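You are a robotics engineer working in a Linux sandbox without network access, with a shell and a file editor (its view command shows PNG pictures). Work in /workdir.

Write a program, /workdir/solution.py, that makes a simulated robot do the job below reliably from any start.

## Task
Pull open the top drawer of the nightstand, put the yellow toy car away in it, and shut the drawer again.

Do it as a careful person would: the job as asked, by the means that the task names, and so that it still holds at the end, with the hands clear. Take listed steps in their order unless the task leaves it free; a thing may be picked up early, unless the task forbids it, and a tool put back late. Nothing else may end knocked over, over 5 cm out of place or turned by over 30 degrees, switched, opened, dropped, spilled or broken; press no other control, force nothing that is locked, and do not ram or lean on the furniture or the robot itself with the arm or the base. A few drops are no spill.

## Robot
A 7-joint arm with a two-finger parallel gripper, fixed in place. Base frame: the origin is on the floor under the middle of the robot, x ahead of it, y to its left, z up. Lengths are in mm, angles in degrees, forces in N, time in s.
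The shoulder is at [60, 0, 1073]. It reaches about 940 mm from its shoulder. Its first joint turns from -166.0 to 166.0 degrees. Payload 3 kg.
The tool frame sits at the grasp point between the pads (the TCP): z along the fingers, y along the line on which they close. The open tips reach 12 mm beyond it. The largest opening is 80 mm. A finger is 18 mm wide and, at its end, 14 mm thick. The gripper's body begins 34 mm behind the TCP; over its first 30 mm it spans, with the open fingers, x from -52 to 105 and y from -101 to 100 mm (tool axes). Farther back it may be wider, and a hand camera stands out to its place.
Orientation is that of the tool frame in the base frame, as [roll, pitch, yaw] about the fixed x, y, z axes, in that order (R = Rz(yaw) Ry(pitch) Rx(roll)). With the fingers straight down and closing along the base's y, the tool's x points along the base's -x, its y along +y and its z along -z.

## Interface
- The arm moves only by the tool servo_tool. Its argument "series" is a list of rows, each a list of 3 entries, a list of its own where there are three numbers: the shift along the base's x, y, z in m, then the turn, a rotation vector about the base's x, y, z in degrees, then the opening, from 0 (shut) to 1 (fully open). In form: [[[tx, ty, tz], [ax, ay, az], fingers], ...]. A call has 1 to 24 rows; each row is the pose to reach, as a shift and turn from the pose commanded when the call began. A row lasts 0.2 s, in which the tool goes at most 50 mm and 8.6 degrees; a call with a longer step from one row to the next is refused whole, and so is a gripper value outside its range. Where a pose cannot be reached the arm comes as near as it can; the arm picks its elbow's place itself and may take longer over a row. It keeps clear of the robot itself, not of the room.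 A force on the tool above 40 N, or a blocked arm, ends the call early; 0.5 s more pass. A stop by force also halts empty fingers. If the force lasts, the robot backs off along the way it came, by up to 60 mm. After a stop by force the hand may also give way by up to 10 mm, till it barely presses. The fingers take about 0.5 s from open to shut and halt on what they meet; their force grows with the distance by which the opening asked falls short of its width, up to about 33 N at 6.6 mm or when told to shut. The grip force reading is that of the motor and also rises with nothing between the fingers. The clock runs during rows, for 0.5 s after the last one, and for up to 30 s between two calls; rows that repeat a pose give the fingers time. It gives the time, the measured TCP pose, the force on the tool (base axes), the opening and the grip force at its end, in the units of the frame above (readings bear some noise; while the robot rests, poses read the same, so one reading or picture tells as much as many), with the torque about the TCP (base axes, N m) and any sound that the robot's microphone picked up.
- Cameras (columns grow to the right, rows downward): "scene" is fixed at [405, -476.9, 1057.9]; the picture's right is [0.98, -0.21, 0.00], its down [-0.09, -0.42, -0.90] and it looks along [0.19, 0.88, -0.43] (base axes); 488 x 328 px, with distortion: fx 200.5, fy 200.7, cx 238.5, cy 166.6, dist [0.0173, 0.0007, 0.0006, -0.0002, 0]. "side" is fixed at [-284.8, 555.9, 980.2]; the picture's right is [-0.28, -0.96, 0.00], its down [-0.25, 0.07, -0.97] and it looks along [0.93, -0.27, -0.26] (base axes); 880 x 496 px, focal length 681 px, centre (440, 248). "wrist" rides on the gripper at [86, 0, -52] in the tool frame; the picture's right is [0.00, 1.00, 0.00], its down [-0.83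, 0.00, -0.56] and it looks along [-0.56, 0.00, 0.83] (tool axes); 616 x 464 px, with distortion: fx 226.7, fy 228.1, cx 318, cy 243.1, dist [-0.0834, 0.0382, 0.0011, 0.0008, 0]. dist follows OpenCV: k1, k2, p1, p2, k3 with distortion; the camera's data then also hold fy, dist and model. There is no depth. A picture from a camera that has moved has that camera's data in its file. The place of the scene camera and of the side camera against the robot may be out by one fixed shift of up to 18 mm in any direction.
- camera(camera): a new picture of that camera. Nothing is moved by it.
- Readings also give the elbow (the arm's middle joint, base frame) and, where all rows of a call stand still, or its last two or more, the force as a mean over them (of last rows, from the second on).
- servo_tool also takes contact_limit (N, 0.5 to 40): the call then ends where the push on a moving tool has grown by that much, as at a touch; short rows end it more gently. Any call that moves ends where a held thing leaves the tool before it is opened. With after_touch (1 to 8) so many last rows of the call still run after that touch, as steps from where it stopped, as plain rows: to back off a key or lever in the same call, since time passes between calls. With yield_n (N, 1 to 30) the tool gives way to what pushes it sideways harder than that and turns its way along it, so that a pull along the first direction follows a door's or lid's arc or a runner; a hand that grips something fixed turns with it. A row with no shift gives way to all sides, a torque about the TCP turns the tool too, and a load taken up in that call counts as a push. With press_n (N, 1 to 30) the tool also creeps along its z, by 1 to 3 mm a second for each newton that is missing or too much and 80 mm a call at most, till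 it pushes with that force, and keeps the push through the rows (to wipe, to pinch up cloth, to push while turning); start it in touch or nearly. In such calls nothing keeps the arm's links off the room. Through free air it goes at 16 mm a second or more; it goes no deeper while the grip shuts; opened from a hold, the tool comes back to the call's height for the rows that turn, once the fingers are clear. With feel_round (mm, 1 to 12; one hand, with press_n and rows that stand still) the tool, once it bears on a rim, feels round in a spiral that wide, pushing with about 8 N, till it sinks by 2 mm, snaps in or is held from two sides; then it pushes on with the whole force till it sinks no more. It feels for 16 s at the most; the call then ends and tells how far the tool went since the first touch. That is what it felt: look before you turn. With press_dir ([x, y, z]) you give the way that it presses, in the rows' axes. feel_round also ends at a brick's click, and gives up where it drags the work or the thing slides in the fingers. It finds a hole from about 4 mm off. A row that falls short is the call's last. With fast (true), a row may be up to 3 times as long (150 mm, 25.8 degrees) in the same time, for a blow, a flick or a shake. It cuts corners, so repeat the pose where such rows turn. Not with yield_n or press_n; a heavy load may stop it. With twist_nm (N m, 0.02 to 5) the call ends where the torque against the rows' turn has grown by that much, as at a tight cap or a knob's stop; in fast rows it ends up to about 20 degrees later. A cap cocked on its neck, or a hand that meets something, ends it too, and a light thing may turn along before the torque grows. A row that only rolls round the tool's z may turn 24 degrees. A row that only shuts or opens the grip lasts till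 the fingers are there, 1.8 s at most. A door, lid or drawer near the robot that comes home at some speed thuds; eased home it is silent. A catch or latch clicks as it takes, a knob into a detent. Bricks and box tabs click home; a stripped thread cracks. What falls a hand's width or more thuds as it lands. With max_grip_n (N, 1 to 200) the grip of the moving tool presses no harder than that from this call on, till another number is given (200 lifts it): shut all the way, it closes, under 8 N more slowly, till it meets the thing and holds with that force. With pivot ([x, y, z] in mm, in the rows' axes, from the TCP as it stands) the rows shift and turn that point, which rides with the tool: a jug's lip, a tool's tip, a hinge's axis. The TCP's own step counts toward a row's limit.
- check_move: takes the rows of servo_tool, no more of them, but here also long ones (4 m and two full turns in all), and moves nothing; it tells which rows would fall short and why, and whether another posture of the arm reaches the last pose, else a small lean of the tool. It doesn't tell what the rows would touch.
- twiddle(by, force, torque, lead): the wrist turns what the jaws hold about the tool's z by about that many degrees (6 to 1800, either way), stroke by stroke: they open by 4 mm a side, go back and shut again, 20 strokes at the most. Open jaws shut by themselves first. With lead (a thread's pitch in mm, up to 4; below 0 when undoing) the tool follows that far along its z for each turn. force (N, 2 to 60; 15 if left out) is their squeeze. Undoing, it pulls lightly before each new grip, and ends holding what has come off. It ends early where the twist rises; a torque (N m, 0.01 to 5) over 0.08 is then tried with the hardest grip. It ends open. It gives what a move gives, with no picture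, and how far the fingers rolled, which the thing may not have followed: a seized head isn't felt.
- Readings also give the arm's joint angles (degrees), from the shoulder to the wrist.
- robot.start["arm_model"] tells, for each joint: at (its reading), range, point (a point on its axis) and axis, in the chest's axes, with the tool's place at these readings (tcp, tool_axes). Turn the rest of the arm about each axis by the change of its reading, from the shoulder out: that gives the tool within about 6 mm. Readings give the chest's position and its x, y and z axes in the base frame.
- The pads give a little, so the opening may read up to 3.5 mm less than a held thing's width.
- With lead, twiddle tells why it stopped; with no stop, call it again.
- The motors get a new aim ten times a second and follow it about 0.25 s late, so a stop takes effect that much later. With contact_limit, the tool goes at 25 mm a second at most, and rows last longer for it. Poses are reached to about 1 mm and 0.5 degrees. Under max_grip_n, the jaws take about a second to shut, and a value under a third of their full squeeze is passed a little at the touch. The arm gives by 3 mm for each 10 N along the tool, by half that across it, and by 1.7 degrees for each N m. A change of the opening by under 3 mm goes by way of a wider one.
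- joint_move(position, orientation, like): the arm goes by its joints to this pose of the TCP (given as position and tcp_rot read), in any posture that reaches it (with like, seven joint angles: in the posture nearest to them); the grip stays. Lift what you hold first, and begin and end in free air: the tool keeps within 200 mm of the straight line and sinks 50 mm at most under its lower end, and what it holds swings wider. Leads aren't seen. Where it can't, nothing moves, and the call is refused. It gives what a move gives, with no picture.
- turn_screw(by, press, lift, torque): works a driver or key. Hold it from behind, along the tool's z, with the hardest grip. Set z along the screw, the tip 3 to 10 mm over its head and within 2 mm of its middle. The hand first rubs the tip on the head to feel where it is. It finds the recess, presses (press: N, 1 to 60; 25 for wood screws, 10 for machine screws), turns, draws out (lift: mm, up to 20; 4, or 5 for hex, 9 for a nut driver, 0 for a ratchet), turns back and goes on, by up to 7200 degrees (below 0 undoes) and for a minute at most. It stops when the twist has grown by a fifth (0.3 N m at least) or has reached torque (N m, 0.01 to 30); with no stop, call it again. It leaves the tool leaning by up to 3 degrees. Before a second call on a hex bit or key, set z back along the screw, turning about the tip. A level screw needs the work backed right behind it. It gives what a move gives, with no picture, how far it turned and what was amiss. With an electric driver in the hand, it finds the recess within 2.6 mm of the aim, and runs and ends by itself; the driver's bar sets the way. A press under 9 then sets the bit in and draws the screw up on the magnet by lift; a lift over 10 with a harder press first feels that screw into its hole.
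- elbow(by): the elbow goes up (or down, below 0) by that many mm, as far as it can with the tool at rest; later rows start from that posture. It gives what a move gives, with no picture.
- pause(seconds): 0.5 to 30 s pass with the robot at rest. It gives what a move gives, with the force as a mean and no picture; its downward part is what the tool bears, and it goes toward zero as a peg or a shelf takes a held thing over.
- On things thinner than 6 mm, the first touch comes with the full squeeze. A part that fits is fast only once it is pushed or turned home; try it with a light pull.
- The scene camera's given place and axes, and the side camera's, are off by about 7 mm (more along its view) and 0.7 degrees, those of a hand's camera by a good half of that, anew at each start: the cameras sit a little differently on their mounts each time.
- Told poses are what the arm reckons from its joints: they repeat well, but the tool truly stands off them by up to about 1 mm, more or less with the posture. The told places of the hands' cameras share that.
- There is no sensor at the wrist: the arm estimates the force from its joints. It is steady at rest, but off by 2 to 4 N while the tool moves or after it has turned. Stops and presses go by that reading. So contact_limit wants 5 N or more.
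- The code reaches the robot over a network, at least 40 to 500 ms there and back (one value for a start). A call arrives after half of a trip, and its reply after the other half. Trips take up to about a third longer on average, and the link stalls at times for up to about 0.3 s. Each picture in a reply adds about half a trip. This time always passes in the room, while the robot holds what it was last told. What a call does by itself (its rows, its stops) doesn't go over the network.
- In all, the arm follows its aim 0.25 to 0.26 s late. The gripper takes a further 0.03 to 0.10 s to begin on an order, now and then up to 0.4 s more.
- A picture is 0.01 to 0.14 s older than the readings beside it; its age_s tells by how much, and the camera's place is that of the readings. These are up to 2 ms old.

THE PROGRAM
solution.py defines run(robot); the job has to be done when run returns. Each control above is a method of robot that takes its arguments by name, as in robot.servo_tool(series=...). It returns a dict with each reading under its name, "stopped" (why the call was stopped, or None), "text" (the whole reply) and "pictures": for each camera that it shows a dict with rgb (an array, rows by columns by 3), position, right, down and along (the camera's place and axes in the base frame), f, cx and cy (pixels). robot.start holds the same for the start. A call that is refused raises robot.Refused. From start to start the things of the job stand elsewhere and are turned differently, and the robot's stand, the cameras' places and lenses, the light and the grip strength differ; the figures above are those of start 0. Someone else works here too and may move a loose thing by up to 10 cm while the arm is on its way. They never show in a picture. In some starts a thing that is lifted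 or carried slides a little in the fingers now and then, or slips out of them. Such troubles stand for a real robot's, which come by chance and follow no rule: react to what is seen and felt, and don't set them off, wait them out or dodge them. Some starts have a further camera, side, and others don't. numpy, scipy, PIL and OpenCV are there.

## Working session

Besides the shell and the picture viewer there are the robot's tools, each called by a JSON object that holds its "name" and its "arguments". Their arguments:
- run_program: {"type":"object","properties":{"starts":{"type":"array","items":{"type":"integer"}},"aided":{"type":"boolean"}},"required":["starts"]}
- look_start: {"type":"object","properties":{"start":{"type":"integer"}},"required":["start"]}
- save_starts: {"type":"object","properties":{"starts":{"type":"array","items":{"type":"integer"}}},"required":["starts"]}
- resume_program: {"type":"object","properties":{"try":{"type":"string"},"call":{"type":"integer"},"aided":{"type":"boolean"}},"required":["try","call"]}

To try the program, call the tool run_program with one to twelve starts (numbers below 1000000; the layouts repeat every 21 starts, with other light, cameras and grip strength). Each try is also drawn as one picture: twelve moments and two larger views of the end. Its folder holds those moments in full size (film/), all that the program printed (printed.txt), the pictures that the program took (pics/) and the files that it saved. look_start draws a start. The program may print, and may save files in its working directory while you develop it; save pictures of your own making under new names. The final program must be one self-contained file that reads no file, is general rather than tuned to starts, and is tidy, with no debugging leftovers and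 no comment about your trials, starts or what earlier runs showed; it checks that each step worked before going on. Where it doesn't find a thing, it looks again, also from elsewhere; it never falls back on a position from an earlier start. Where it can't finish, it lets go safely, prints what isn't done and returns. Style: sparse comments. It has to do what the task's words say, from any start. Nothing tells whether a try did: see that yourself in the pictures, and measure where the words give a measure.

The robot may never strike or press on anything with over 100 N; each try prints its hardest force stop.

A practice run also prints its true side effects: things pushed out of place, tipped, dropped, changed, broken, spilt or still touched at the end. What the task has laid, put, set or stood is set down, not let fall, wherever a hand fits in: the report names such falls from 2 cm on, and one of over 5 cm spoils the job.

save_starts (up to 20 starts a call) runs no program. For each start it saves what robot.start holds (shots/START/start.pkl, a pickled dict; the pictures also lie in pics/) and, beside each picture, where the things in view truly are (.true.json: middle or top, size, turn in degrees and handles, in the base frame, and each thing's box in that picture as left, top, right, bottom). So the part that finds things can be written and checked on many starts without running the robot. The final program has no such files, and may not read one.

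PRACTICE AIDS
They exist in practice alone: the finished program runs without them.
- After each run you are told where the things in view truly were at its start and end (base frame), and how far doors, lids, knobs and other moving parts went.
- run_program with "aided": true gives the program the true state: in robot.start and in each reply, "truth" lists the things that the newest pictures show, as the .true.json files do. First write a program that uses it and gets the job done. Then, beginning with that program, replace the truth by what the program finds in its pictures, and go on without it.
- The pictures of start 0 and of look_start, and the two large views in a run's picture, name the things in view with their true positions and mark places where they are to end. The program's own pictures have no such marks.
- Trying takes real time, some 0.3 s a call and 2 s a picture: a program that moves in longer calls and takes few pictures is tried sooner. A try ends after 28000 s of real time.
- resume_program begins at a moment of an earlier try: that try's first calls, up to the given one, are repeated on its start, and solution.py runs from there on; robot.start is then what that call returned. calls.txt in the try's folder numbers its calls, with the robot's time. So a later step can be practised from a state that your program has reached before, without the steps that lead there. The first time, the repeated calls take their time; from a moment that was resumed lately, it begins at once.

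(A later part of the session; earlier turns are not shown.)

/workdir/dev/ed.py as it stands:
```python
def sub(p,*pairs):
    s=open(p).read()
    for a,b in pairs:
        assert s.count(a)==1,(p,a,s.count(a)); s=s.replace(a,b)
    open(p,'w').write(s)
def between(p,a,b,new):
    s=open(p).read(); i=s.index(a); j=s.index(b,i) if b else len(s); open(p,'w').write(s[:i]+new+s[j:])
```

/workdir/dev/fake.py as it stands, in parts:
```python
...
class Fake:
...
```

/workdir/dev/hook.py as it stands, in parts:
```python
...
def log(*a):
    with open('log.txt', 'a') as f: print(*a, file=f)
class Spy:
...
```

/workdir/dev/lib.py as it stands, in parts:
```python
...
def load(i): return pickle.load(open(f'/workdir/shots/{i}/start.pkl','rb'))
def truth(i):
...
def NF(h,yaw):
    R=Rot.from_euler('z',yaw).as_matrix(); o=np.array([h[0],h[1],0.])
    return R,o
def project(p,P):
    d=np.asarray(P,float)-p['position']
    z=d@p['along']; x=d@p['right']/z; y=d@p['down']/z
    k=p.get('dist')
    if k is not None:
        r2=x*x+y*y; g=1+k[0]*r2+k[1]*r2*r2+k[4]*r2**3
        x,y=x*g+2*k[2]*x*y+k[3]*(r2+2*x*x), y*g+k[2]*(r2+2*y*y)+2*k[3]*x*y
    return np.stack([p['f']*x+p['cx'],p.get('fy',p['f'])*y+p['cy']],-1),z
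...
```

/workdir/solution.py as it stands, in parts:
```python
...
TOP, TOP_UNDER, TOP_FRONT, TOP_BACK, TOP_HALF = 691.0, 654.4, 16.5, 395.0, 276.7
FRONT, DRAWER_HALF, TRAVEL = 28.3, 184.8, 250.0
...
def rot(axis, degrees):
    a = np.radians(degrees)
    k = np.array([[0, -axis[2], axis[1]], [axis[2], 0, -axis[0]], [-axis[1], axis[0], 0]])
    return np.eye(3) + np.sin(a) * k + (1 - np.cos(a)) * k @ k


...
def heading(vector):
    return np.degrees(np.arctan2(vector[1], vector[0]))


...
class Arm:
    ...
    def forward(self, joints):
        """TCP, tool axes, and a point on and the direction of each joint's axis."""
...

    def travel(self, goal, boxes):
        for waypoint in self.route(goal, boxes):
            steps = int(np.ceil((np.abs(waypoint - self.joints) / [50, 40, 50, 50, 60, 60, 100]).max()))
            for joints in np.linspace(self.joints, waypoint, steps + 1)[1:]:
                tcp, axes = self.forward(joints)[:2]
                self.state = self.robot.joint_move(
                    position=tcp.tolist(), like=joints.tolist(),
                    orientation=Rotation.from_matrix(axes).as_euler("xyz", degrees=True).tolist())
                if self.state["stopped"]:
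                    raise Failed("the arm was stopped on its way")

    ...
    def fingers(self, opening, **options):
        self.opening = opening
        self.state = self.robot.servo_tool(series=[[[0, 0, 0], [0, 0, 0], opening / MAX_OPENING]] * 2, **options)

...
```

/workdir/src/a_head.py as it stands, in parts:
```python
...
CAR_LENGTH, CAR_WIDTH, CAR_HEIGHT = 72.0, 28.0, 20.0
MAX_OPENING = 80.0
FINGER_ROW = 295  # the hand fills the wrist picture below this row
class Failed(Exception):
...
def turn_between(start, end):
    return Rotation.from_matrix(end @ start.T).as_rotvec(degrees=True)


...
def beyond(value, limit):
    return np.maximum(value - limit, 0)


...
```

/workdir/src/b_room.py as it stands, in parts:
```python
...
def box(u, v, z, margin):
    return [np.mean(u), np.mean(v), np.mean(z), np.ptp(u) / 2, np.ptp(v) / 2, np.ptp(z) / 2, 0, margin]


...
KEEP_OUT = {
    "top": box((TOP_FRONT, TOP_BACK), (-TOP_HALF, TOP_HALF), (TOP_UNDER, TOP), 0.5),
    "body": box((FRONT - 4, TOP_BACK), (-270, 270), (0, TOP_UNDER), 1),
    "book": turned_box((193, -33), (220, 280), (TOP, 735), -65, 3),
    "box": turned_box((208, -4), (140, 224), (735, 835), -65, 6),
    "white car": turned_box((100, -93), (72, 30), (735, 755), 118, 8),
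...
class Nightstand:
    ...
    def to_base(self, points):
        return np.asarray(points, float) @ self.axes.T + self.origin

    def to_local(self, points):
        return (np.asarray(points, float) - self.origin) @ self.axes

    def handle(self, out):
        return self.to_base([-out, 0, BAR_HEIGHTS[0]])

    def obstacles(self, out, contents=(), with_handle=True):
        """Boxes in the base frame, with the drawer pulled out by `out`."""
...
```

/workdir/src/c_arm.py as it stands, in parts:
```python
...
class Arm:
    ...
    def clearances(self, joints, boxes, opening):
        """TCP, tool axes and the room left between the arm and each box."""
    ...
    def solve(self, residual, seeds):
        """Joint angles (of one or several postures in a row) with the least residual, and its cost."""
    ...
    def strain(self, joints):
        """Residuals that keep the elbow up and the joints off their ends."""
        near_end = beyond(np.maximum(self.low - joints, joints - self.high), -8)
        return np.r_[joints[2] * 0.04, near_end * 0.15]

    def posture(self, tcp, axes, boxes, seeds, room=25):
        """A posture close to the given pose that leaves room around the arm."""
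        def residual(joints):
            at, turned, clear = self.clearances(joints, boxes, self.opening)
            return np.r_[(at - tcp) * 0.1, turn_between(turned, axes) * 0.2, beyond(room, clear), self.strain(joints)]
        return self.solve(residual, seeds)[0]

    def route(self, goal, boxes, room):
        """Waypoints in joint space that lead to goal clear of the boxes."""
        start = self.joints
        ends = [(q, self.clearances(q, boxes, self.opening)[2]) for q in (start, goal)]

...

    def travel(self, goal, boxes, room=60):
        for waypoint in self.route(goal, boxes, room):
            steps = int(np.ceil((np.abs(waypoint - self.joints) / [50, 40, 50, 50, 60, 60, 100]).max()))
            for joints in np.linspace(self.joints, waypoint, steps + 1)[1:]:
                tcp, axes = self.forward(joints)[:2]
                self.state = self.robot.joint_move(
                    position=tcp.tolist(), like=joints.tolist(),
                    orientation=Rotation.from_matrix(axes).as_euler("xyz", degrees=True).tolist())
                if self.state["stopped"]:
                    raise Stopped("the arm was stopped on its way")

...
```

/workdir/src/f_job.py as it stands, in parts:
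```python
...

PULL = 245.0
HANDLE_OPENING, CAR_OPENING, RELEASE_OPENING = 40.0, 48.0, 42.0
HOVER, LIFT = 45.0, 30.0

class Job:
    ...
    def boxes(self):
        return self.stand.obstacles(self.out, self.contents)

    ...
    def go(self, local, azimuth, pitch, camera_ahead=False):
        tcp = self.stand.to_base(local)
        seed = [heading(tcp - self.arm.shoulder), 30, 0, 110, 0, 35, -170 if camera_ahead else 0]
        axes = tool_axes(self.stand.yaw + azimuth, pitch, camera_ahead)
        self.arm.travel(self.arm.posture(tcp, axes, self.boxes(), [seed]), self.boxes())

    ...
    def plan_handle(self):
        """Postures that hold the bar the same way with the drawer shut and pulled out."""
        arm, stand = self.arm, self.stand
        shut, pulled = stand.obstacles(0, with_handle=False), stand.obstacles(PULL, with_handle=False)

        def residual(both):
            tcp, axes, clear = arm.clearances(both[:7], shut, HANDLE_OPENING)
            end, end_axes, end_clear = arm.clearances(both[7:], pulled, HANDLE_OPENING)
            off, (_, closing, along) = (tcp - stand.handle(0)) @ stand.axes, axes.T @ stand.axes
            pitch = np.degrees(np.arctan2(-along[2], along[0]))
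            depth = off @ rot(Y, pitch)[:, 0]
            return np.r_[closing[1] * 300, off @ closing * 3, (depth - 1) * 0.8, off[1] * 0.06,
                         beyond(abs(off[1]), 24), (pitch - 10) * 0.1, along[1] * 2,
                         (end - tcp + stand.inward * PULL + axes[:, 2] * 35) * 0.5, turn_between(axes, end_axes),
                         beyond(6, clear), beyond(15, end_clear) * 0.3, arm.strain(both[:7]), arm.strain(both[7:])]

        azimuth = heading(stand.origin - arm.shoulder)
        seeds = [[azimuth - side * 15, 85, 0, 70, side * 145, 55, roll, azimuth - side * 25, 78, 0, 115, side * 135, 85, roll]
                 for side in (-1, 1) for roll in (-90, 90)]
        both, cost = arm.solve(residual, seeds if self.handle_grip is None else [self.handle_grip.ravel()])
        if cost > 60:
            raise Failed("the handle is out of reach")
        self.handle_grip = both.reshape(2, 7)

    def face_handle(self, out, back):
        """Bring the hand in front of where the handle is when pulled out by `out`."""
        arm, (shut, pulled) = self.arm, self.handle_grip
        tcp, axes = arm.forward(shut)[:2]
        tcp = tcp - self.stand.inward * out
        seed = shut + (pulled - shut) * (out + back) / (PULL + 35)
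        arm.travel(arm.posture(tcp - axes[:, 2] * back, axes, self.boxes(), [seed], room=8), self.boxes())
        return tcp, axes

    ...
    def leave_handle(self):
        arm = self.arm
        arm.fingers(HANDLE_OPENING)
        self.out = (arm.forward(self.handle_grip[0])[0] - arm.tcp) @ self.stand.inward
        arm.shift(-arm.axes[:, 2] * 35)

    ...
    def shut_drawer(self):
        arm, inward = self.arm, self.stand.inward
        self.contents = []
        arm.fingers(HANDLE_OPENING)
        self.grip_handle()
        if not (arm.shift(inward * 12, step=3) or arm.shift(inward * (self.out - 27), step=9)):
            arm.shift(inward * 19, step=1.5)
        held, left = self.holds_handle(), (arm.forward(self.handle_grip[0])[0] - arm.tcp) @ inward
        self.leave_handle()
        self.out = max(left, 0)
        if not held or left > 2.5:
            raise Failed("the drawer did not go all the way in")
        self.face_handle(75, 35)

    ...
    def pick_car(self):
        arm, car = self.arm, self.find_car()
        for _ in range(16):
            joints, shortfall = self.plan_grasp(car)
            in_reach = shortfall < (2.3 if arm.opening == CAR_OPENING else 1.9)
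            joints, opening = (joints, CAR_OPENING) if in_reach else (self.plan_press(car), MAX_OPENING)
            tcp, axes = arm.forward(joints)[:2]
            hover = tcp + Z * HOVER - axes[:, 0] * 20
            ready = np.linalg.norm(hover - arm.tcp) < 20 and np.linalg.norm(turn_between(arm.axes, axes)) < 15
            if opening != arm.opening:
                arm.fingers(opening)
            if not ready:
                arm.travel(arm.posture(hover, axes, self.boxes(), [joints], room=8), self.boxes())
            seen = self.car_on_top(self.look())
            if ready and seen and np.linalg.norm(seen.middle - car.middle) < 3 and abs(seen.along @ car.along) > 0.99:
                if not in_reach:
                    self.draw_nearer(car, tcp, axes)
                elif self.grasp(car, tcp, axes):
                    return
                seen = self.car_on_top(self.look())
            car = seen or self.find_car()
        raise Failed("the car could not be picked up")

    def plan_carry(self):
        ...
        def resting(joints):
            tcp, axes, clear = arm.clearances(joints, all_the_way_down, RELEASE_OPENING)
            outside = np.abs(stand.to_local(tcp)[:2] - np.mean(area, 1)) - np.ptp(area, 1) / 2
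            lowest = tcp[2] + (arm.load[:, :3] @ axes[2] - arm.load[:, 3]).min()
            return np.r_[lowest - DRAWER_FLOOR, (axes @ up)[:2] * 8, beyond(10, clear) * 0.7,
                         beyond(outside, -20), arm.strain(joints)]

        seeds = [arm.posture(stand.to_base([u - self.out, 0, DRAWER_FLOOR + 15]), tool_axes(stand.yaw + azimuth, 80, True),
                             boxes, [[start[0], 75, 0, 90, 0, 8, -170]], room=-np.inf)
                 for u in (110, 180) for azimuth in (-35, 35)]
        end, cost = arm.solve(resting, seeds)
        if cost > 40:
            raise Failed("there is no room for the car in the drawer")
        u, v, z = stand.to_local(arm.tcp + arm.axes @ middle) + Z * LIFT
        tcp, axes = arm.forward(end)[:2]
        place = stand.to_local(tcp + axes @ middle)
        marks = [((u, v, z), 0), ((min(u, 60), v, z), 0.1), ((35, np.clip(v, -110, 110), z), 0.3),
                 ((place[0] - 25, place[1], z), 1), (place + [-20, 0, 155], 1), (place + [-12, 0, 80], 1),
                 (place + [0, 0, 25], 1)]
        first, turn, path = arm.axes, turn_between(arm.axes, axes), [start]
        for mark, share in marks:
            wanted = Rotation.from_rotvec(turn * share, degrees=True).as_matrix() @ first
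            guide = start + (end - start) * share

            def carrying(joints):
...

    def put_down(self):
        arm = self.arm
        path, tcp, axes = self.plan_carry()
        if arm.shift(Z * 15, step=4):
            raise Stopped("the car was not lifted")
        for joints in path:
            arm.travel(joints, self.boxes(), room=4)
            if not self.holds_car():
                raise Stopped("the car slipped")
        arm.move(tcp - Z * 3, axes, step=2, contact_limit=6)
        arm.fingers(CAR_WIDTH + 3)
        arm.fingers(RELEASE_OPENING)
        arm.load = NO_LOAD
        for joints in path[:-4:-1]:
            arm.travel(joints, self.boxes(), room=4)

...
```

```bash
cd /workdir; python3 - <<'E'
import sys; sys.path.insert(0,'dev')
from ed import *
sub('src/c_arm.py',('''    def travel(self, goal, boxes, room=60):
        for waypoint in self.route(goal, boxes, room):''','''    def travel(self, goal, boxes):
        if self.clearances(goal, boxes, self.opening)[2].min() < -1:
            raise Failed("there is no room for the arm")
        room = np.clip(0.35 * np.abs(goal - self.joints)[:6].max(), 4, 60)
        for waypoint in self.route(goal, boxes, room):'''),
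('''        def residual(joints):
            at, turned, clear = self.clearances(joints, boxes, self.opening)
            return np.r_[(at - tcp) * 0.1, turn_between(turned, axes) * 0.2, beyond(room, clear), self.strain(joints)]
        return self.solve(residual, seeds)[0]
''','''        def residual(joints):
            at, turned, clear = self.clearances(joints, boxes, max(self.opening, HANDLE_OPENING))
            return np.r_[(at - tcp) * 0.15, turn_between(turned, axes) * 0.2, beyond(room, clear) * weight,
                         (joints - seed) * 0.015, self.strain(joints)]
        joints = seed
        for weight in (0, 0.7):
            joints = self.solve(residual, [joints])[0]
        return joints
'''),
('def posture(self, tcp, axes, boxes, seeds, room=25)','def posture(self, tcp, axes, boxes, seed, room=25)'))
sub('src/a_head.py',('MAX_OPENING = 80.0','MAX_OPENING, HANDLE_OPENING, CAR_OPENING, RELEASE_OPENING = 80.0, 40.0, 48.0, 40.0'))
between('src/f_job.py','        marks = [','    def put_down','''        path = [start]
        for mark in ((u, v, z), (min(u, 60), v, z), (35, np.clip(v, -110, 110), z)):
            path.append(arm.posture(stand.to_base(mark) - arm.axes @ middle, arm.axes, boxes, path[-1], room=10))
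        for offset in ((-25, 0, z - place[2]), (-15, 0, 100), (0, 0, 25)):
            path.append(arm.posture(tcp + stand.axes @ offset, axes, boxes, end, room=10))
        return path[1:], tcp, axes

''')
sub('src/f_job.py',('HANDLE_OPENING, CAR_OPENING, RELEASE_OPENING = 40.0, 48.0, 42.0\n',''),
('self.boxes(), [seed]), self','self.boxes(), seed), self'),
('self.boxes(), [seed], room=8)','self.boxes(), seed, room=8)'),
('self.boxes(), [joints], room=8)','self.boxes(), joints, room=8)'),
('[[start[0], 75, 0, 90, 0, 8, -170]], room=-np.inf)','[start[0], 75, 0, 90, 0, 8, -170], room=-np.inf)'),
('''            arm.travel(joints, self.boxes(), room=4)
            if not''','''            arm.travel(joints, self.boxes())
            if not'''),
('arm.travel(joints, self.boxes(), room=4)','arm.travel(joints, self.boxes())'),
('beyond(outside, -20), arm.strain(joints)]','beyond(outside, -20), joints[4] * 0.015, arm.strain(joints)]'),
('for azimuth in (-35, 35)]','for azimuth in (-42, 42)]'))
E
export OMP_NUM_THREADS=1; (python3 dev/fake.py 0 1 2 3 4 5 6 7 8 9 10 > /tmp/a.txt 2>&1 &  python3 dev/fake.py 11 12 13 14 15 16 17 18 19 20 > /tmp/b.txt 2>&1; wait); cat /tmp/a.txt /tmp/b.txt | sed 's/  */ /g'
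```

```text
0 drag>[ 62. -221.] cl 17#2 | grasp pitch 67 q [ 33. 73. -7. 61. 39. 32. 115.] c 0.9 | place [-63. 28. 509.] az 44 tilt 13 q [ 33. 80. 14. 81. -34. 13. -201.] calls 60 20s
1 grasp pitch 69 q [ -12. 78. 0. 53. -13. 30. -148.] c 0.7 | place [-64. 46. 508.] az 44 tilt 10 q [ -2. 74. 9. 96. -23. 1. -201.] calls 52 14s
2 grasp pitch 69 q [-12. 67. -7. 72. 39. 29. 114.] c 0.6 | place [-63. 27. 508.] az 44 tilt 11 q [ -11. 78. 12. 85. -33. 10. -201.] calls 54 10s
 SHORT [-1. -1. 2. 0. -0. 0.]
3 grasp pitch 57 q [ 32. 89. -0. 37. -1. 21. -178.] c 1.7 | place [-62. 46. 514.] az 44 tilt 21 q [ 42. 87. 14. 65. -27. 19. -202.] calls 52 10s
4 grasp pitch 57 q [-14. 79. -0. 51. 45. 33. 105.] c 1.8 | place [-63. 62. 514.] az 43 tilt 19 q [ -2. 74. 9. 97. -28. -2. -196.] calls 56 16s
5 grasp pitch 75 q [-65. 83. -2. 38. -16. 57. -92.] c 0.5 | place [-64. -13. 505.] az -44 tilt 5 q [ -45. 75. -7. 93. 5. 4. -142.] calls 56 12s
6 grasp pitch 58 q [ 15. 84. -5. 42. 41. 32. 116.] c 1.6 | place [-63. -51. 512.] az -43 tilt 17 q [ 29. 77. -6. 87. -10. 4. -144.] calls 57 12s
7 drag>[ 97. -237.] cl 15#2 | grasp pitch 78 q [-16. 82. -2. 38. -12. 59. -84.] c 0.5 | place [-65. -14. 504.] az -44 tilt 2 q [ 6. 73. -7. 98. 11. 2. -142.] calls 59 22s
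8 grasp pitch 76 q [-20. 80. 0. 43. 16. 58. 85.] c 0.5 | place [-64. -15. 504.] az -44 tilt 4 q [ 7. 77. -7. 86. -3. 11. -127.] calls 55 15s
9 drag>[ 96. -217.] cl 5#2 | grasp pitch 67 q [ -6. 85. 15. 38. 7. 45. 113.] c 0.8 | place [-64. -17. 508.] az -44 tilt 11 q [ 10. 72. -3. 103. -2. -5. -169.] calls 65 17s
10 grasp pitch 76 q [ -15. 69. -1. 65. -16. 37. -120.] c 0.5 | place [-65. 20. 505.] az 44 tilt 4 q [ -10. 74. 9. 97. -31. 2. -201.] calls 54 9s
11 drag>[ 75. -233.] cl 14#2 | grasp pitch 78 q [ -23. 75. 11. 56. -8. 39. -204.] c 0.5 | place [-65. -15. 504.] az -44 tilt 3 q [ 7. 77. -6. 86. -3. 11. -127.] calls 57 17s
12 drag>[ 76. -230.] cl 10#2 | drag>[ 57. -189.] cl 10#4 | FAILED the car could not be picked up calls 41 23s
13 grasp pitch 85 q [ -16. 83. 8. 38. -4. 56. -203.] c 1.2 | place [-63. -58. 507.] az -43 tilt 7 q [ 14. 74. -8. 99. 19. -2. -144.] calls 52 14s
14 drag>[ 62. -207.] cl 13#2 | grasp pitch 76 q [ -73. 85. 16. 39. -13. 45. -207.] c 0.8 | place [-64. -15. 505.] az -44 tilt 5 q [ -48. 79. -5. 80. -6. 13. -134.] calls 57 19s
15 grasp pitch 72 q [ -19. 85. -0. 38. 2. 39. -184.] c 0.5 | place [-65. 43. 507.] az 43 tilt 7 q [ -17. 85. 18. 72. -39. 18. -202.] calls 52 10s
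16 grasp pitch 64 q [ 5. 84. -0. 40. 28. 40. 116.] c 1.1 | place [-64. -22. 510.] az -44 tilt 14 q [ 19. 73. -5. 100. 0. -4. -163.] calls 58 13s
17 drag>[ 152. -233.] cl 12#2 | grasp pitch 67 q [-16. 85. 3. 36. 24. 52. 91.] c 1.3 | place [-64. 9. 509.] az -44 tilt 12 q [ 21. 73. -11. 98. 7. 4. -124.] calls 61 20s
18 drag>[ 125. -219.] cl 8#7 | drag>[ 65. -215.] cl 14#2 | grasp pitch 77 q [ -15. 59. 4. 88. 3. 21. -201.] c 0.5 | place [-64. 19. 505.] az 44 tilt 3 q [ -4. 74. 8. 96. -25. 2. -201.] calls 62 24s
19 grasp pitch 60 q [ 28. 82. 2. 50. 9. 20. -197.] c 1.4 | place [-63. 40. 512.] az -44 tilt 16 q [ 56. 78. -7. 82. -14. 13. -112.] calls 51 23s
 SHORT [-1. -2. 2. 0. -0. 0.]
20 grasp pitch 64 q [ 34. 85. -1. 38. 29. 43. 112.] c 1.0 | place [-63. 45. 510.] az 41 tilt 13 q [ 49. 88. 10. 62. -17. 18. -201.] calls 58 11s
```

```bash
cd /workdir; python3 - <<'E'
import sys; sys.path.insert(0,'dev')
from ed import *
sub('src/f_job.py',('PULL = 245.0','PULL, PUSH_PAST = 245.0, 4.0'),
('''            hover = tcp + Z * HOVER - axes[:, 0] * 20
            ready = np.linalg.norm(hover - arm.tcp) < 20 and np.linalg.norm(turn_between(arm.axes, axes)) < 15
            if opening != arm.opening:
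                arm.fingers(opening)
            if not ready:
                arm.travel(arm.posture(hover, axes, self.boxes(), joints, room=8), self.boxes())
''','''            if opening != arm.opening:
                arm.fingers(opening)
            hover = arm.posture(tcp + Z * HOVER - axes[:, 0] * 20, axes, self.boxes(), joints, room=8)
            ready = np.linalg.norm(arm.forward(hover)[0] - arm.tcp) < 15 and np.abs(hover - arm.joints).max() < 15
            if not ready:
                arm.travel(hover, self.boxes())
'''),
('stand.obstacles(0, with_handle=False)','stand.obstacles(-PUSH_PAST, with_handle=False)'),
('(tcp - stand.handle(0))','(tcp - stand.handle(-PUSH_PAST))'),
('''    def face_handle(self, out, back):''','''    def handle_pose(self, out):
        tcp, axes = self.arm.forward(self.handle_grip[0])[:2]
        return tcp - self.stand.inward * (out + PUSH_PAST), axes

    def hand_out(self):
        return (self.handle_pose(0)[0] - self.arm.tcp) @ self.stand.inward

    def face_handle(self, out, back):'''),
('''        tcp, axes = arm.forward(shut)[:2]
        tcp = tcp - self.stand.inward * out
''','''        tcp, axes = self.handle_pose(out)
'''),
('self.out = (arm.forward(self.handle_grip[0])[0] - arm.tcp) @ self.stand.inward','self.out = self.hand_out()'),
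('(arm.forward(self.handle_grip[0])[0] - arm.tcp) @ inward','self.hand_out()'),
('inward * 19','inward * (15 + PUSH_PAST)'))
sub('src/b_room.py',('box((FRONT - 4, TOP_BACK), (-270, 270), (0, TOP_UNDER), 1)','box((FRONT, TOP_BACK), (-270, 270), (0, TOP_UNDER), 1)'))
E
cat > dev/spy.py <<'E'

_run = run
def _wrap(cls, name, show):
    f = getattr(cls, name)
    def g(self, *a, **k):
        r = f(self, *a, **k); log('##', name, show(self, r)); return r
    setattr(cls, name, g)
def _car(j, c):
    if c is None: return None
    t = j.arm.robot.truth.get('car')
    return j.stand.to_local(c.middle), round(heading(c.along) - j.stand.yaw), *((('err along/across', ((c.middle - t['centre']) @ rot(Z, t['yaw']))[:2], round((heading(c.along) - t['yaw'] + 90) % 180 - 90))) if t else ())
_wrap(Job, 'car_on_top', _car); _wrap(Job, 'car_in_drawer', _car)
_wrap(Job, 'refine', lambda j, r: (j.stand.origin, round(j.stand.yaw, 2), j.mount, round(r, 2), j.arm.robot.truth.get('drawer', {}).get('handles'), _pk.dump((j.stand.origin, j.stand.yaw, j.mount), open('fit.pkl', 'wb'))))
_wrap(Job, 'plan_grasp', lambda j, r: (r[0].round(), round(r[1], 1)))
_wrap(Job, 'plan_press', lambda j, r: (r.round(), j.arm.forward(r)[0]))
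_wrap(Job, 'plan_slide', lambda j, r: r @ j.stand.axes)
_wrap(Job, 'plan_carry', lambda j, r: (j.stand.to_local(r[1]), r[1], np.array(j.contents).round()[:, :7].tolist()))
_wrap(Job, 'leave_handle', lambda j, r: j.out)
def run(robot):
    np.set_printoptions(legacy='1.25')
    try: _run(Spy(robot))
    except Failed as e: print('FAILED', e); log('FAILED', e)
E
cat > dev/build.sh <<'E'
#!/bin/bash
cd /workdir
if [ "$1" = final ]; then cat src/[a-f]_*.py > solution.py; else cat src/[a-f]_*.py dev/hook.py dev/spy.py > solution.py; fi
python3 -m py_compile solution.py
E
chmod +x dev/build.sh; dev/build.sh; OMP_NUM_THREADS=1 python3 dev/fake.py 12 3 20; python3 -c "import numpy; print(numpy.__version__)"
```

```text
12  drag>[  76. -230.] cl 10#2 | drag>[  57. -189.] cl 10#4 | grasp pitch 79 q [ 13.  82.  -7.  38.  -5.  61. -77.] c 0.5 | place [-66.  -5. 503.] az -42 tilt 1 q [  18.   73.   -2.  100.    2.   -3. -168.] calls 65 22s
3  grasp pitch 57 q [  32.   89.   -0.   37.   -1.   21. -178.] c 1.7 | place [-62.  46. 514.] az 44 tilt 21 q [  42.   87.   14.   65.  -27.   19. -202.] calls 52 11s
20  grasp pitch 64 q [ 34.  85.  -1.  38.  29.  43. 112.] c 1.0 | place [-63.  45. 510.] az 41 tilt 13 q [  49.   88.   10.   62.  -17.   18. -201.] calls 58 12s
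2.3.5
```

{"name": "run_program", "arguments": {"starts": [1,12], "aided": true}}

```text
start 1: the program ran to its end; ended at 127 s after 64 calls; force stops 0; side effects: none; picture: runs/008_start1/film.png
truly, at the start (base frame, mm): top nightstand drawer middle [867.0, 71.0, 523.0], slid to -0.0 (shut 0.0, open 250.0); toy car middle [866.0, -180.0, 703.0], turned 146.0 degrees; toy car middle [806.0, -22.0, 747.0], turned 118.0 degrees; front wheel middle [796.0, -3.0, 742.0], turned to 0.0 degrees (shut 0.0, open 360.0); rear wheel middle [816.0, -40.0, 742.0], turned to 0.0 degrees (shut 0.0, open 360.0)
truly, at the end (base frame, mm): top nightstand drawer middle [867.0, 71.0, 523.0], slid to -0.0 (shut 0.0, open 250.0); toy car middle [877.0, 123.0, 498.0], turned -138.0 degrees; front wheel middle [796.0, -3.0, 742.0], turned to 0.0 degrees (shut 0.0, open 360.0); rear wheel middle [893.0, 137.0, 492.0], turned to -130.8 degrees (shut 0.0, open 360.0); toy car middle [806.0, -22.0, 747.0], turned 118.0 degrees; rear wheel middle [816.0, -40.0, 742.0], turned to 0.0 degrees (shut 0.0, open 360.0); middle nightstand drawer middle [867.0, 71.0, 337.0], slid to 0.0 (shut 0.0, open 250.0); big book middle [899.0, 38.0, 713.0], turned -65.0 degrees; front wheel middle [838.0, 27.0, 821.0], turned to -0.0 degrees (shut 0.0, open 360.0); toy car middle [851.0, 43.0, 826.0], turned -128.0 degrees; wooden box middle [914.0, 68.0, 768.0], turned -65.0 degrees; wooden lid middle [914.0, 68.0, 806.0], turned -65.0 degrees; baseball cap middle [886.0, 244.0, 799.0], turned -155.0 degrees
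truly, parts that move: top nightstand drawer slides from 0 (shut) to 250 (open) mm: -0 at the start, -0 to 244.4 on the way, -0 at the end; front wheel turns from 0 (shut) to 360 (open) degrees: 0 at the start, 0 to 165.2 on the way, 165.2 at the end; rear wheel turns from 0 (shut) to 360 (open) degrees: 0 at the start, -131.7 to 0 on the way, -131.7 at the end; front wheel turns from 0 (shut) to 360 (open) degrees: -0 at the start, -0 to -0 on the way, -0 at the end; front wheel turns from 0 (shut) to 360 (open) degrees: 0 at the start, 0 to 0 on the way, 0 at the end; front wheel turns from 0 (shut) to 360 (open) degrees: 0 at the start, 0 to 0.7 on the way, 0.7 at the end; rear wheel turns from 0 (shut) to 360 (open) degrees: 0 at the start, 0 to 0 on the way, 0 at the end; rear wheel turns from 0 (shut) to 360 (open) degrees: 0 at the start, 0 to 0 on the way, 0 at the end

start 12: the program ran to its end; ended at 158 s after 84 calls; force stops 0; side effects: none; picture: runs/008_start12/film.png
truly, at the start (base frame, mm): top nightstand drawer middle [775.0, 310.0, 523.0], slid to -0.0 (shut 0.0, open 250.0); toy car middle [926.0, 122.0, 703.0], turned 91.0 degrees; front wheel middle [785.0, 258.0, 821.0], turned to -0.0 degrees (shut 0.0, open 360.0); front wheel middle [777.0, 208.0, 742.0], turned to 0.0 degrees (shut 0.0, open 360.0); toy car middle [783.0, 279.0, 826.0], turned -83.0 degrees; rear wheel middle [780.0, 300.0, 821.0], turned to -0.0 degrees (shut 0.0, open 360.0); toy car middle [797.0, 201.0, 747.0], turned 163.0 degrees; rear wheel middle [817.0, 195.0, 742.0], turned to 0.0 degrees (shut 0.0, open 360.0); baseball cap middle [666.0, 446.0, 799.0], turned -110.0 degrees; wooden lid middle [811.0, 341.0, 806.0], turned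 -20.0 degrees; wooden box middle [811.0, 341.0, 768.0], turned -20.0 degrees
truly, at the end (base frame, mm): top nightstand drawer middle [775.0, 310.0, 523.0], slid to -0.0 (shut 0.0, open 250.0); toy car middle [793.0, 317.0, 498.0], turned -177.0 degrees; front wheel middle [772.0, 316.0, 492.0], turned to -167.2 degrees (shut 0.0, open 360.0); front wheel middle [777.0, 208.0, 742.0], turned to 0.0 degrees (shut 0.0, open 360.0); toy car middle [797.0, 201.0, 747.0], turned 163.0 degrees; rear wheel middle [814.0, 318.0, 492.0], turned to -177.4 degrees (shut 0.0, open 360.0); rear wheel middle [817.0, 195.0, 742.0], turned to 0.0 degrees (shut 0.0, open 360.0); middle nightstand drawer middle [775.0, 310.0, 337.0], slid to 0.0 (shut 0.0, open 250.0); big book middle [821.0, 310.0, 713.0], turned -20.0 degrees; front wheel middle [785.0, 258.0, 821.0], turned to -0.0 degrees (shut 0.0, open 360.0); toy car middle [783.0, 279.0, 826.0], turned -83.0 degrees; wooden box middle [811.0, 341.0, 768.0], turned -20.0 degrees; rear wheel middle [780.0, 300.0, 821.0], turned to -0.0 degrees (shut 0.0, open 360.0); wooden lid middle [811.0, 341.0, 806.0], turned -20.0 degrees; baseball cap middle [666.0, 446.0, 799.0], turned -110.0 degrees
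truly, parts that move: top nightstand drawer slides from 0 (shut) to 250 (open) mm: -0 at the start, -0 to 244.7 on the way, -0 at the end; front wheel turns from 0 (shut) to 360 (open) degrees: -0 at the start, -0 to -0 on the way, -0 at the end; front wheel turns from 0 (shut) to 360 (open) degrees: 0 at the start, 0 to 0 on the way, 0 at the end; rear wheel turns from 0 (shut) to 360 (open) degrees: -0 at the start, -0 to -0 on the way, -0 at the end; rear wheel turns from 0 (shut) to 360 (open) degrees: 0 at the start, 0 to 0 on the way, 0 at the end; rear wheel turns from 0 (shut) to 360 (open) degrees: -0 at the start, -177.6 to -0 on the way, -177.6 at the end; front wheel turns from 0 (shut) to 360 (open) degrees: 0 at the start, 0 to 0 on the way, 0 at the end; rear wheel turns from 0 (shut) to 360 (open) degrees: 0 at the start, 0 to 0 on the way, 0 at the end
```

```bash
cd /workdir; cat > dev/lg.sh <<'E'
#!/bin/bash
sed -e 's/mean force.*//' -e 's/  */ /g' -e 's/: the force on the tool changed by as much as was asked.*/ TOUCH/' -e 's/array//g' -e 's/,//g' "$@" | cut -c1-230
E
chmod +x dev/lg.sh; dev/lg.sh runs/008_start12/log.txt | tail -n +10
```

```text
joint 24.9 [515.7 134.0 598.1] [ -7 63 5 112 89 60 -85] F [-3.8 -0.3 2.5] w 40.0 0.0 
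joint 26.7 [583.3 119.5 546.9] [ -6 80 2 103 130 82 -93] F [-0.9 1.3 0.5] w 40.0 0.1 
shot 4 wrist [926.0 122.0 703.0] 91.0 0 -0.0
## refine (([661.  197.1 0. ]) 45.06 ([-1.2 2.9 -2.6 0.2 0.1 0.2]) 0.87 [[661.0 196.0 542.0]] None)
joint 28.4 [636.9 172.9 546.8] [ 2 82 2 93 137 77 -88] F [-1.9 -0.5 -0.6] w 40.0 0.0 
servo 30.6 [661.5 198.5 541.8] [ 4 84 4 86 139 73 -87] F [-1.8 -0.1 0.2] w 40.0 0.1 
servo 31.9 [661.6 198.4 541.7] [ 4 84 4 86 139 73 -87] F [-0.8 0.6 -0.6] w 10.1 43.8 
servo 33.5 [654.3 190.8 541.4] [ 4 84 4 88 138 74 -88] F [1.7 3.7 0.2] w 10.1 44.1 
servo 38.9 [489.1 25.5 541.4] [ -8 81 -9 113 125 98 -96] F [1.5 5.5 -0.2] w 10.1 43.8 
servo 40.1 [489.2 24.4 541.5] [ -8 81 -9 113 125 98 -96] F [2.3 3.3 -0.2] w 40.0 0.1 
servo 41.1 [463.9 0.2 546.4] [-10 81 -12 116 122 101 -98] F [-0.1 0.3 0.6] w 40.0 0.1 
## leave_handle 244.54026524848396
joint 43.9 [322.2 14.6 563.8] [ -14 68 -8 124 73 68 -118] F [2.0 0.8 1.2] w 40.0 0.0 
joint 45.9 [298.6 -95.0 585.2] [ -19 55 -3 133 22 37 -137] F [-1.2 1.4 1.1] w 40.0 0.1 
joint 47.7 [422.2 -117.1 644.3] [ -19 42 -2 142 -21 5 -161] F [3.0 0.2 0.8] w 40.0 0.1 
joint 49.5 [551.7 88.3 779.4] [ -12 33 6 140 -56 -21 -175] F [5.3 -0.7 3.2] w 40.0 0.1 
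shot 5 wrist [926.0 122.0 703.0] 91.0 0 244.6
joint 51.9 [808.7 110.6 860.7] [ 3 45 3 103 -16 -9 -172] F [5.2 0.8 3.7] w 40.0 0.1 
shot 6 wrist [926.0 122.0 703.0] 91.0 0 244.6
## car_on_top (([ 131.5 -241.9 701. ]) 49 'err along/across' ([-2.7 0.9]) 3)
## plan_grasp (([ 0. 92. 18. 32. 17. 27. 96.]) 9.6)
## plan_press (([ 7. 84. -2. 39. -24. 35. -128.]) ([905.8 78.6 724.5]))
servo 55.9 [809.0 110.0 860.5] [ 3 45 3 103 -16 -10 -172] F [3.9 0.7 3.3] w 80.1 0.0 
joint 57.4 [824.3 92.1 803.1] [ 2 53 3 94 -19 -2 -157] F [4.1 1.4 1.2] w 80.1 0.0 
joint 59.3 [890.4 82.1 757.7] [ 4 70 2 63 -18 21 -136] F [2.9 -0.9 2.4] w 80.1 0.1 
shot 7 wrist [926.0 122.0 703.0] 91.0 0 244.6
## car_on_top (([ 131.9 -241.1 701. ]) 45 'err along/across' ([-1.8 1.2]) 0)
## plan_grasp (([ -0. 91. 17. 34. 12. 25. 101.]) 9.0)
## plan_press (([ 7. 84. -1. 39. -24. 35. -128.]) ([905.6 79.4 724.5]))
shot 8 wrist [926.0 122.0 703.0] 91.0 0 244.6
## car_on_top (([ 132.  -241.2 701. ]) 45 'err along/across' ([-1.8 1.1]) 0)
## plan_slide [-58.7 12.5 0. ]
servo 64.9 [905.1 79.8 732.8] [ 9 82 -6 43 -20 33 -129] F [0.3 1.5 -1.9] w 80.1 0.1 
servo 68.1 [906.4 79.1 725.2] [ 9 84 -5 40 -19 34 -130] F [1.1 -0.3 1.9] w 80.1 0.2 stopped in row 13 TOUCH
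servo 72.7 [856.0 47.1 725.3] [ 10 68 -9 72 -24 18 -124] F [1.3 1.4 4.2] w 80.1 0.2 
servo 74.3 [855.4 46.8 732.3] [ 10 66 -9 73 -24 18 -124] F [0.0 -1.6 -0.3] w 80.1 0.1 
servo 75.3 [839.7 54.8 760.2] [ 12 60 -10 81 -25 17 -122] F [-0.1 -1.0 0.3] w 80.1 0.0 
shot 9 wrist [875.0 89.0 703.0] 88.0 0 244.6
## car_on_top (([ 73.7 -228.  701. ]) -138 'err along/across' ([-0.8 0.5]) -1)
## plan_grasp (([-2. 86. 11. 35. 13. 51. 90.]) 2.3)
## plan_press (([ 5. 68. -0. 66. -25. 34. -117.]) ([848.7 51.3 724.5]))
shot 10 wrist [875.0 89.0 703.0] 88.0 0 244.6
## car_on_top (([ 73.7 -227.9 701. ]) -138 'err along/across' ([-0.8 0.6]) -1)
## plan_slide [-16.1 42. 0. ]
servo 81.5 [848.5 51.8 732.9] [ 8 67 -5 67 -18 33 -121] F [-0.3 -0.4 2.9] w 80.1 0.1 
servo 84.6 [849.0 51.3 725.0] [ 8 68 -5 66 -18 32 -121] F [1.0 -0.3 1.8] w 80.1 0.1 stopped in row 13 TOUCH
servo 88.4 [808.1 69.2 725.0] [ 11 61 -6 81 -20 26 -116] F [1.8 -1.4 -2.2] w 80.1 0.1 
servo 90.0 [808.4 69.6 732.0] [ 11 60 -6 81 -20 27 -116] F [-0.2 -0.2 -3.4] w 80.1 0.0 
servo 91.0 [792.8 81.0 762.1] [ 13 54 -6 88 -21 26 -114] F [0.8 -1.1 -2.2] w 80.1 0.0 
shot 11 wrist [836.0 105.0 703.0] 86.0 0 244.6
## car_on_top (([ 58. -189. 701.]) -139 'err along/across' ([-0.4 0.2]) 0)
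## plan_grasp (([ 10. 82. -1. 38. -9. 62. -72.]) 0.5)
servo 93.3 [793.1 81.1 762.3] [ 13 54 -6 88 -21 27 -115] F [1.9 0.0 -0.4] w 48.1 0.1 
joint 95.2 [840.0 -27.7 726.3] [ 5 70 -8 61 -14 44 -95] F [-1.1 2.3 -3.5] w 48.1 0.1 
joint 96.5 [829.1 113.2 726.2] [ 10 78 -1 43 -4 62 -76] F [-0.8 -0.3 -1.6] w 48.1 0.1 
shot 12 wrist [836.0 105.0 703.0] 86.0 0 244.6
## car_on_top (([ 57.7 -189.7 701. ]) -138 'err along/across' ([-1.  -0.1]) 1)
## plan_grasp (([ 10. 82. -1. 38. -10. 61. -73.]) 0.4)
shot 13 wrist [836.0 105.0 703.0] 86.0 0 244.6
## car_on_top (([ 57.8 -189.7 701. ]) -138 'err along/across' ([-1.  -0.2]) 1)
servo 99.1 [835.4 103.4 730.4] [ 11 77 -4 44 -6 60 -74] F [-1.3 3.1 0.5] w 48.1 0.0 
servo 100.9 [836.6 104.0 706.8] [ 11 82 -4 38 -6 61 -74] F [-0.2 -2.7 1.6] w 48.1 0.0 
servo 102.2 [836.7 104.0 706.9] [ 11 82 -4 38 -6 61 -74] F [-0.3 -2.9 0.4] w 34.1 0.0 
servo 103.4 [836.7 104.0 706.9] [ 11 82 -4 38 -6 61 -74] F [0.0 -2.6 0.4] w 26.5 44.2 
## plan_carry (([-66.5 -8.1 503.7]) ([619.8 144.3 503.7]) [[-133.0 -2.0 508.0 88.0 23.0 22.0 90.0] [7.0 10.0 502.0 17.0 16.0 16.0 141.0] [6.0 -61.0 491.0 44.0 5.0 5.0 89.0] [6.0 59.0 492.0 24.0 6.0 6.0 91.0]])
servo 106.8 [836.4 103.8 722.3] [ 11 78 -4 43 -6 60 -74] F [1.3 -3.1 -2.5] w 26.5 44.1 
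joint 107.7 [834.6 100.7 728.4] [ 9 76 -1 45 -5 60 -77] F [-0.4 -2.1 -2.4] w 26.5 44.2 
joint 108.5 [833.7 101.1 727.2] [ 9 76 -1 47 -4 58 -77] F [-0.4 -2.5 -1.1] w 26.5 44.0 
joint 110.5 [841.3 -27.6 770.1] [ -8 59 8 78 -18 26 -54] F [1.7 -2.7 0.6] w 26.5 44.1 
joint 111.8 [757.0 130.6 734.1] [ -1 54 12 92 -29 24 -58] F [2.7 -3.8 0.7] w 26.5 44.2 
joint 113.3 [737.6 120.0 749.6] [ 1 49 8 101 -24 18 -88] F [1.7 -1.8 -1.9] w 26.5 43.4 
joint 115.9 [602.0 126.4 736.6] [ 15 37 -3 128 -6 5 -163] F [3.0 -3.3 -1.2] w 26.5 44.5 
joint 117.4 [609.7 133.6 603.4] [ 16 59 -3 114 -2 -3 -165] F [1.2 -3.0 2.4] w 26.5 43.9 
joint 118.6 [620.5 144.9 528.8] [ 17 73 -3 100 -4 -3 -162] F [0.6 -1.8 0.0] w 26.5 44.0 
servo 122.5 [620.2 144.4 502.4] [ 17 77 -2 96 -4 -3 -162] F [0.7 -0.2 1.0] w 26.5 43.8 stopped in row 15 TOUCH
servo 123.9 [620.1 144.2 502.4] [ 17 77 -3 95 -4 -2 -162] F [-0.3 -0.1 0.7] w 30.7 0.0 
servo 125.1 [620.1 144.2 502.4] [ 17 77 -3 95 -4 -2 -162] F [-0.4 0.1 1.2] w 39.5 0.2 
joint 126.1 [619.8 144.8 528.8] [ 17 73 -3 100 -5 -3 -161] F [3.1 0.0 0.8] w 39.5 0.0 
joint 127.3 [609.5 133.8 603.0] [ 16 60 -2 114 -2 -3 -166] F [1.4 0.6 -1.2] w 39.5 0.0 
joint 128.7 [602.1 127.2 736.2] [ 15 37 -2 128 -5 5 -164] F [1.3 1.2 -1.6] w 39.5 0.1 
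joint 130.8 [551.8 87.6 779.9] [ -12 33 6 140 -56 -21 -175] F [2.1 0.1 -1.3] w 39.5 0.1 
shot 14 wrist [620.0 144.0 498.0] -177.0 0 244.6
## car_in_drawer (([-64.5 -10.7 496. ]) -221 'err along/across' ([-3.  0.3]) 1)
servo 132.1 [552.0 87.5 779.9] [ -12 33 6 140 -56 -21 -175] F [2.2 -0.8 -0.6] w 39.5 0.0 
joint 133.8 [619.0 -58.5 802.1] [ -17 30 2 133 -45 -8 -159] F [0.6 0.6 0.6] w 39.5 0.0 
joint 135.8 [475.9 -138.1 636.5] [ -20 46 1 127 7 24 -141] F [1.4 -2.4 1.0] w 39.5 0.0 
joint 137.7 [382.0 -26.9 570.8] [ -24 63 1 120 57 55 -121] F [-1.3 0.3 0.2] w 39.5 0.0 
joint 139.7 [464.1 0.7 546.4] [ -28 79 0 114 108 86 -103] F [-2.4 1.7 -0.8] w 39.5 0.1 
servo 141.8 [490.1 24.1 542.3] [ -27 80 3 112 110 83 -102] F [-0.4 -2.4 -1.5] w 39.5 0.1 
servo 143.0 [489.2 23.5 541.9] [ -27 80 3 112 110 83 -102] F [-1.5 -2.7 -0.9] w 10.1 44.2 
servo 144.6 [496.9 31.0 542.0] [ -26 80 4 111 111 82 -102] F [-1.4 -3.4 -0.7] w 10.1 43.5 
servo 150.0 [645.6 179.6 541.8] [-13 86 17 89 124 65 -95] F [-0.9 -5.1 -0.2] w 10.1 44.0 
servo 150.8 [651.3 185.5 541.9] [-12 87 17 87 124 64 -95] F [2.1 -6.4 -1.7] w 10.1 44.0 
servo 154.0 [662.3 196.4 542.2] [-11 88 18 85 125 63 -94] F [-7.4 -10.2 2.4] w 10.1 44.0 heard: thud
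servo 155.9 [662.3 196.4 542.2] [-11 88 18 85 125 63 -94] F [-0.1 -1.1 -1.4] w 40.0 0.1 
servo 156.9 [639.6 175.6 547.1] [-14 85 17 91 124 66 -96] F [2.6 -1.2 -0.6] w 40.0 0.0 
## leave_handle 0.5187007881731006
joint 158.2 [584.4 120.1 547.1] [ -6 80 2 103 130 82 -93] F [1.4 -0.3 -1.6] w 40.0 0.1 
```

View /workdir/runs/008_start12/film.png

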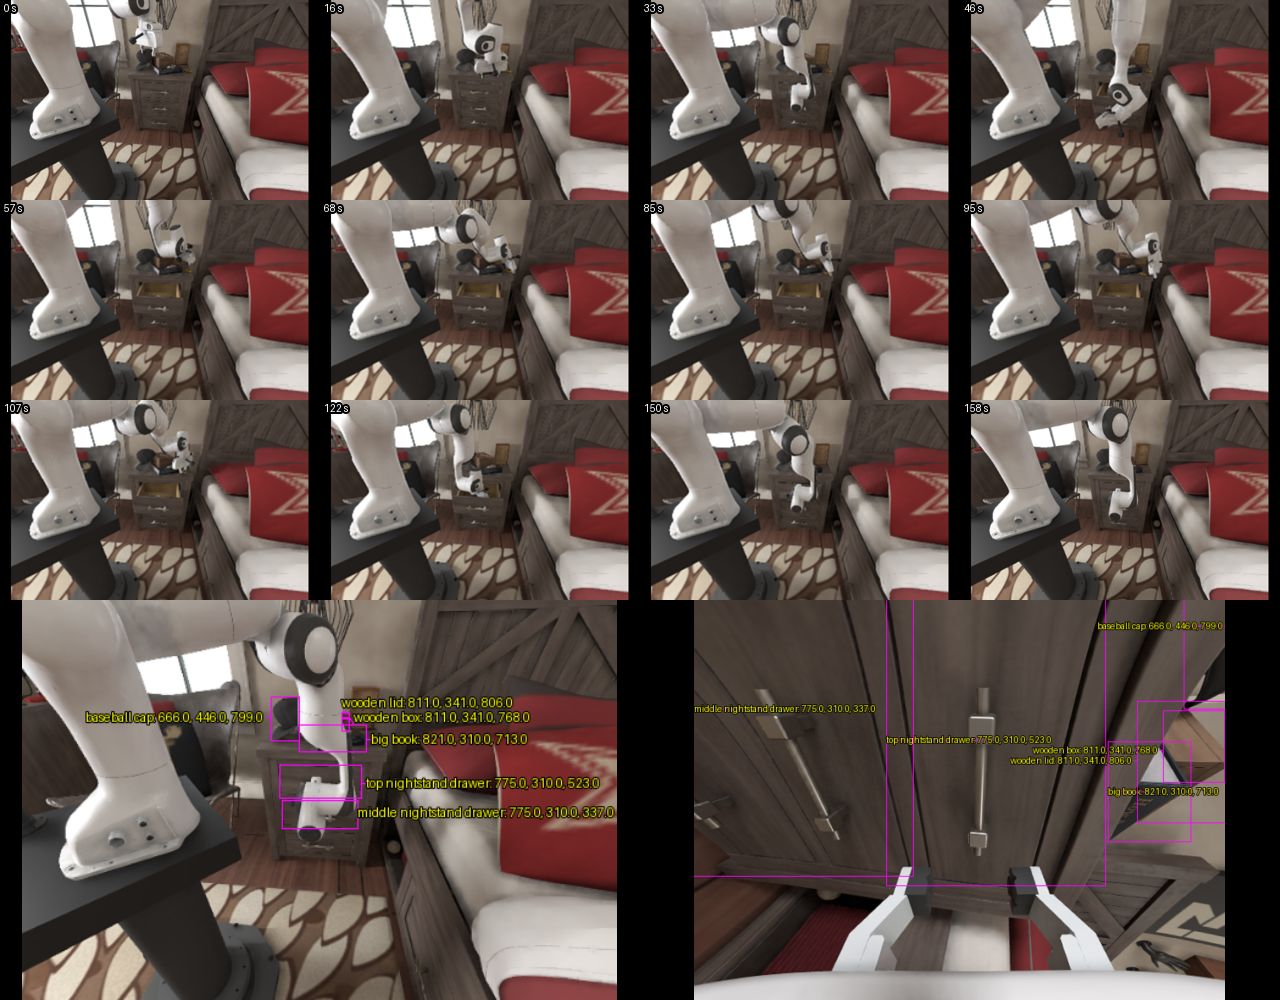

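```bash
cd /workdir; cat > dev/lamp.py <<'E'
import sys; sys.path.insert(0,'dev')
from lib import *
ims=[]
for i,cam in ((1,'side'),(12,'side'),(5,'side'),(1,'scene'),(12,'scene'),(0,'scene')):
    p=load(i)['pictures'][cam]; h,yaw,_=truth(i); R,o=NF(h,yaw)
    c,_=project(p,R@[214,49,1130]+o); k=2 if cam=='side' else 3; im=cv2.resize(p['rgb'][:,:,::-1],None,fx=k,fy=k,interpolation=cv2.INTER_CUBIC)
    for z,r in ((1005,100),(1100,155)):
        a=np.linspace(0,6.3,40); uv,_=project(p,np.c_[214+r*np.cos(a),49+r*np.sin(a),a*0+z]@R.T+o)
        for q in uv: cv2.circle(im,tuple((q*k).astype(int)),1,(0,0,255),-1)
    im=cv2.copyMakeBorder(im,400,400,400,400,0); x,y=(c*k+400).astype(int); x=np.clip(x,220,im.shape[1]-220); y=np.clip(y,200,im.shape[0]-200); ims.append(im[y-150:y+200,x-220:x+220])
cv2.imwrite('dev/c.png',np.vstack([np.hstack(ims[:3]),np.hstack(ims[3:])]))
E
python3 dev/lamp.py; OMP_NUM_THREADS=1 python3 - <<'E'
import sys; sys.path.insert(0,'dev')
from fake import *
h,yaw,c=lib.truth(12); r=Fake(12); j=Job(r); j.stand=Nightstand(h[0],h[1],np.degrees(yaw)); j.out=245
print(dict(zip(KEEP_OUT,j.arm.clearances(np.array([9,76,-1,47,-4,58,-77.]),j.boxes(),40)[2].round().tolist())))
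E
```

```text
{'top': 17.0, 'body': 53.0, 'book': 22.0, 'box': 43.0, 'white car': 10.0, 'cap': 75.0, 'clock': 189.0, 'lamp': 10.0, 'wall': 229.0, 'bed': 127.0, 'pillows': 152.0, 'cushion': 278.0, 'chair': 285.0}
```

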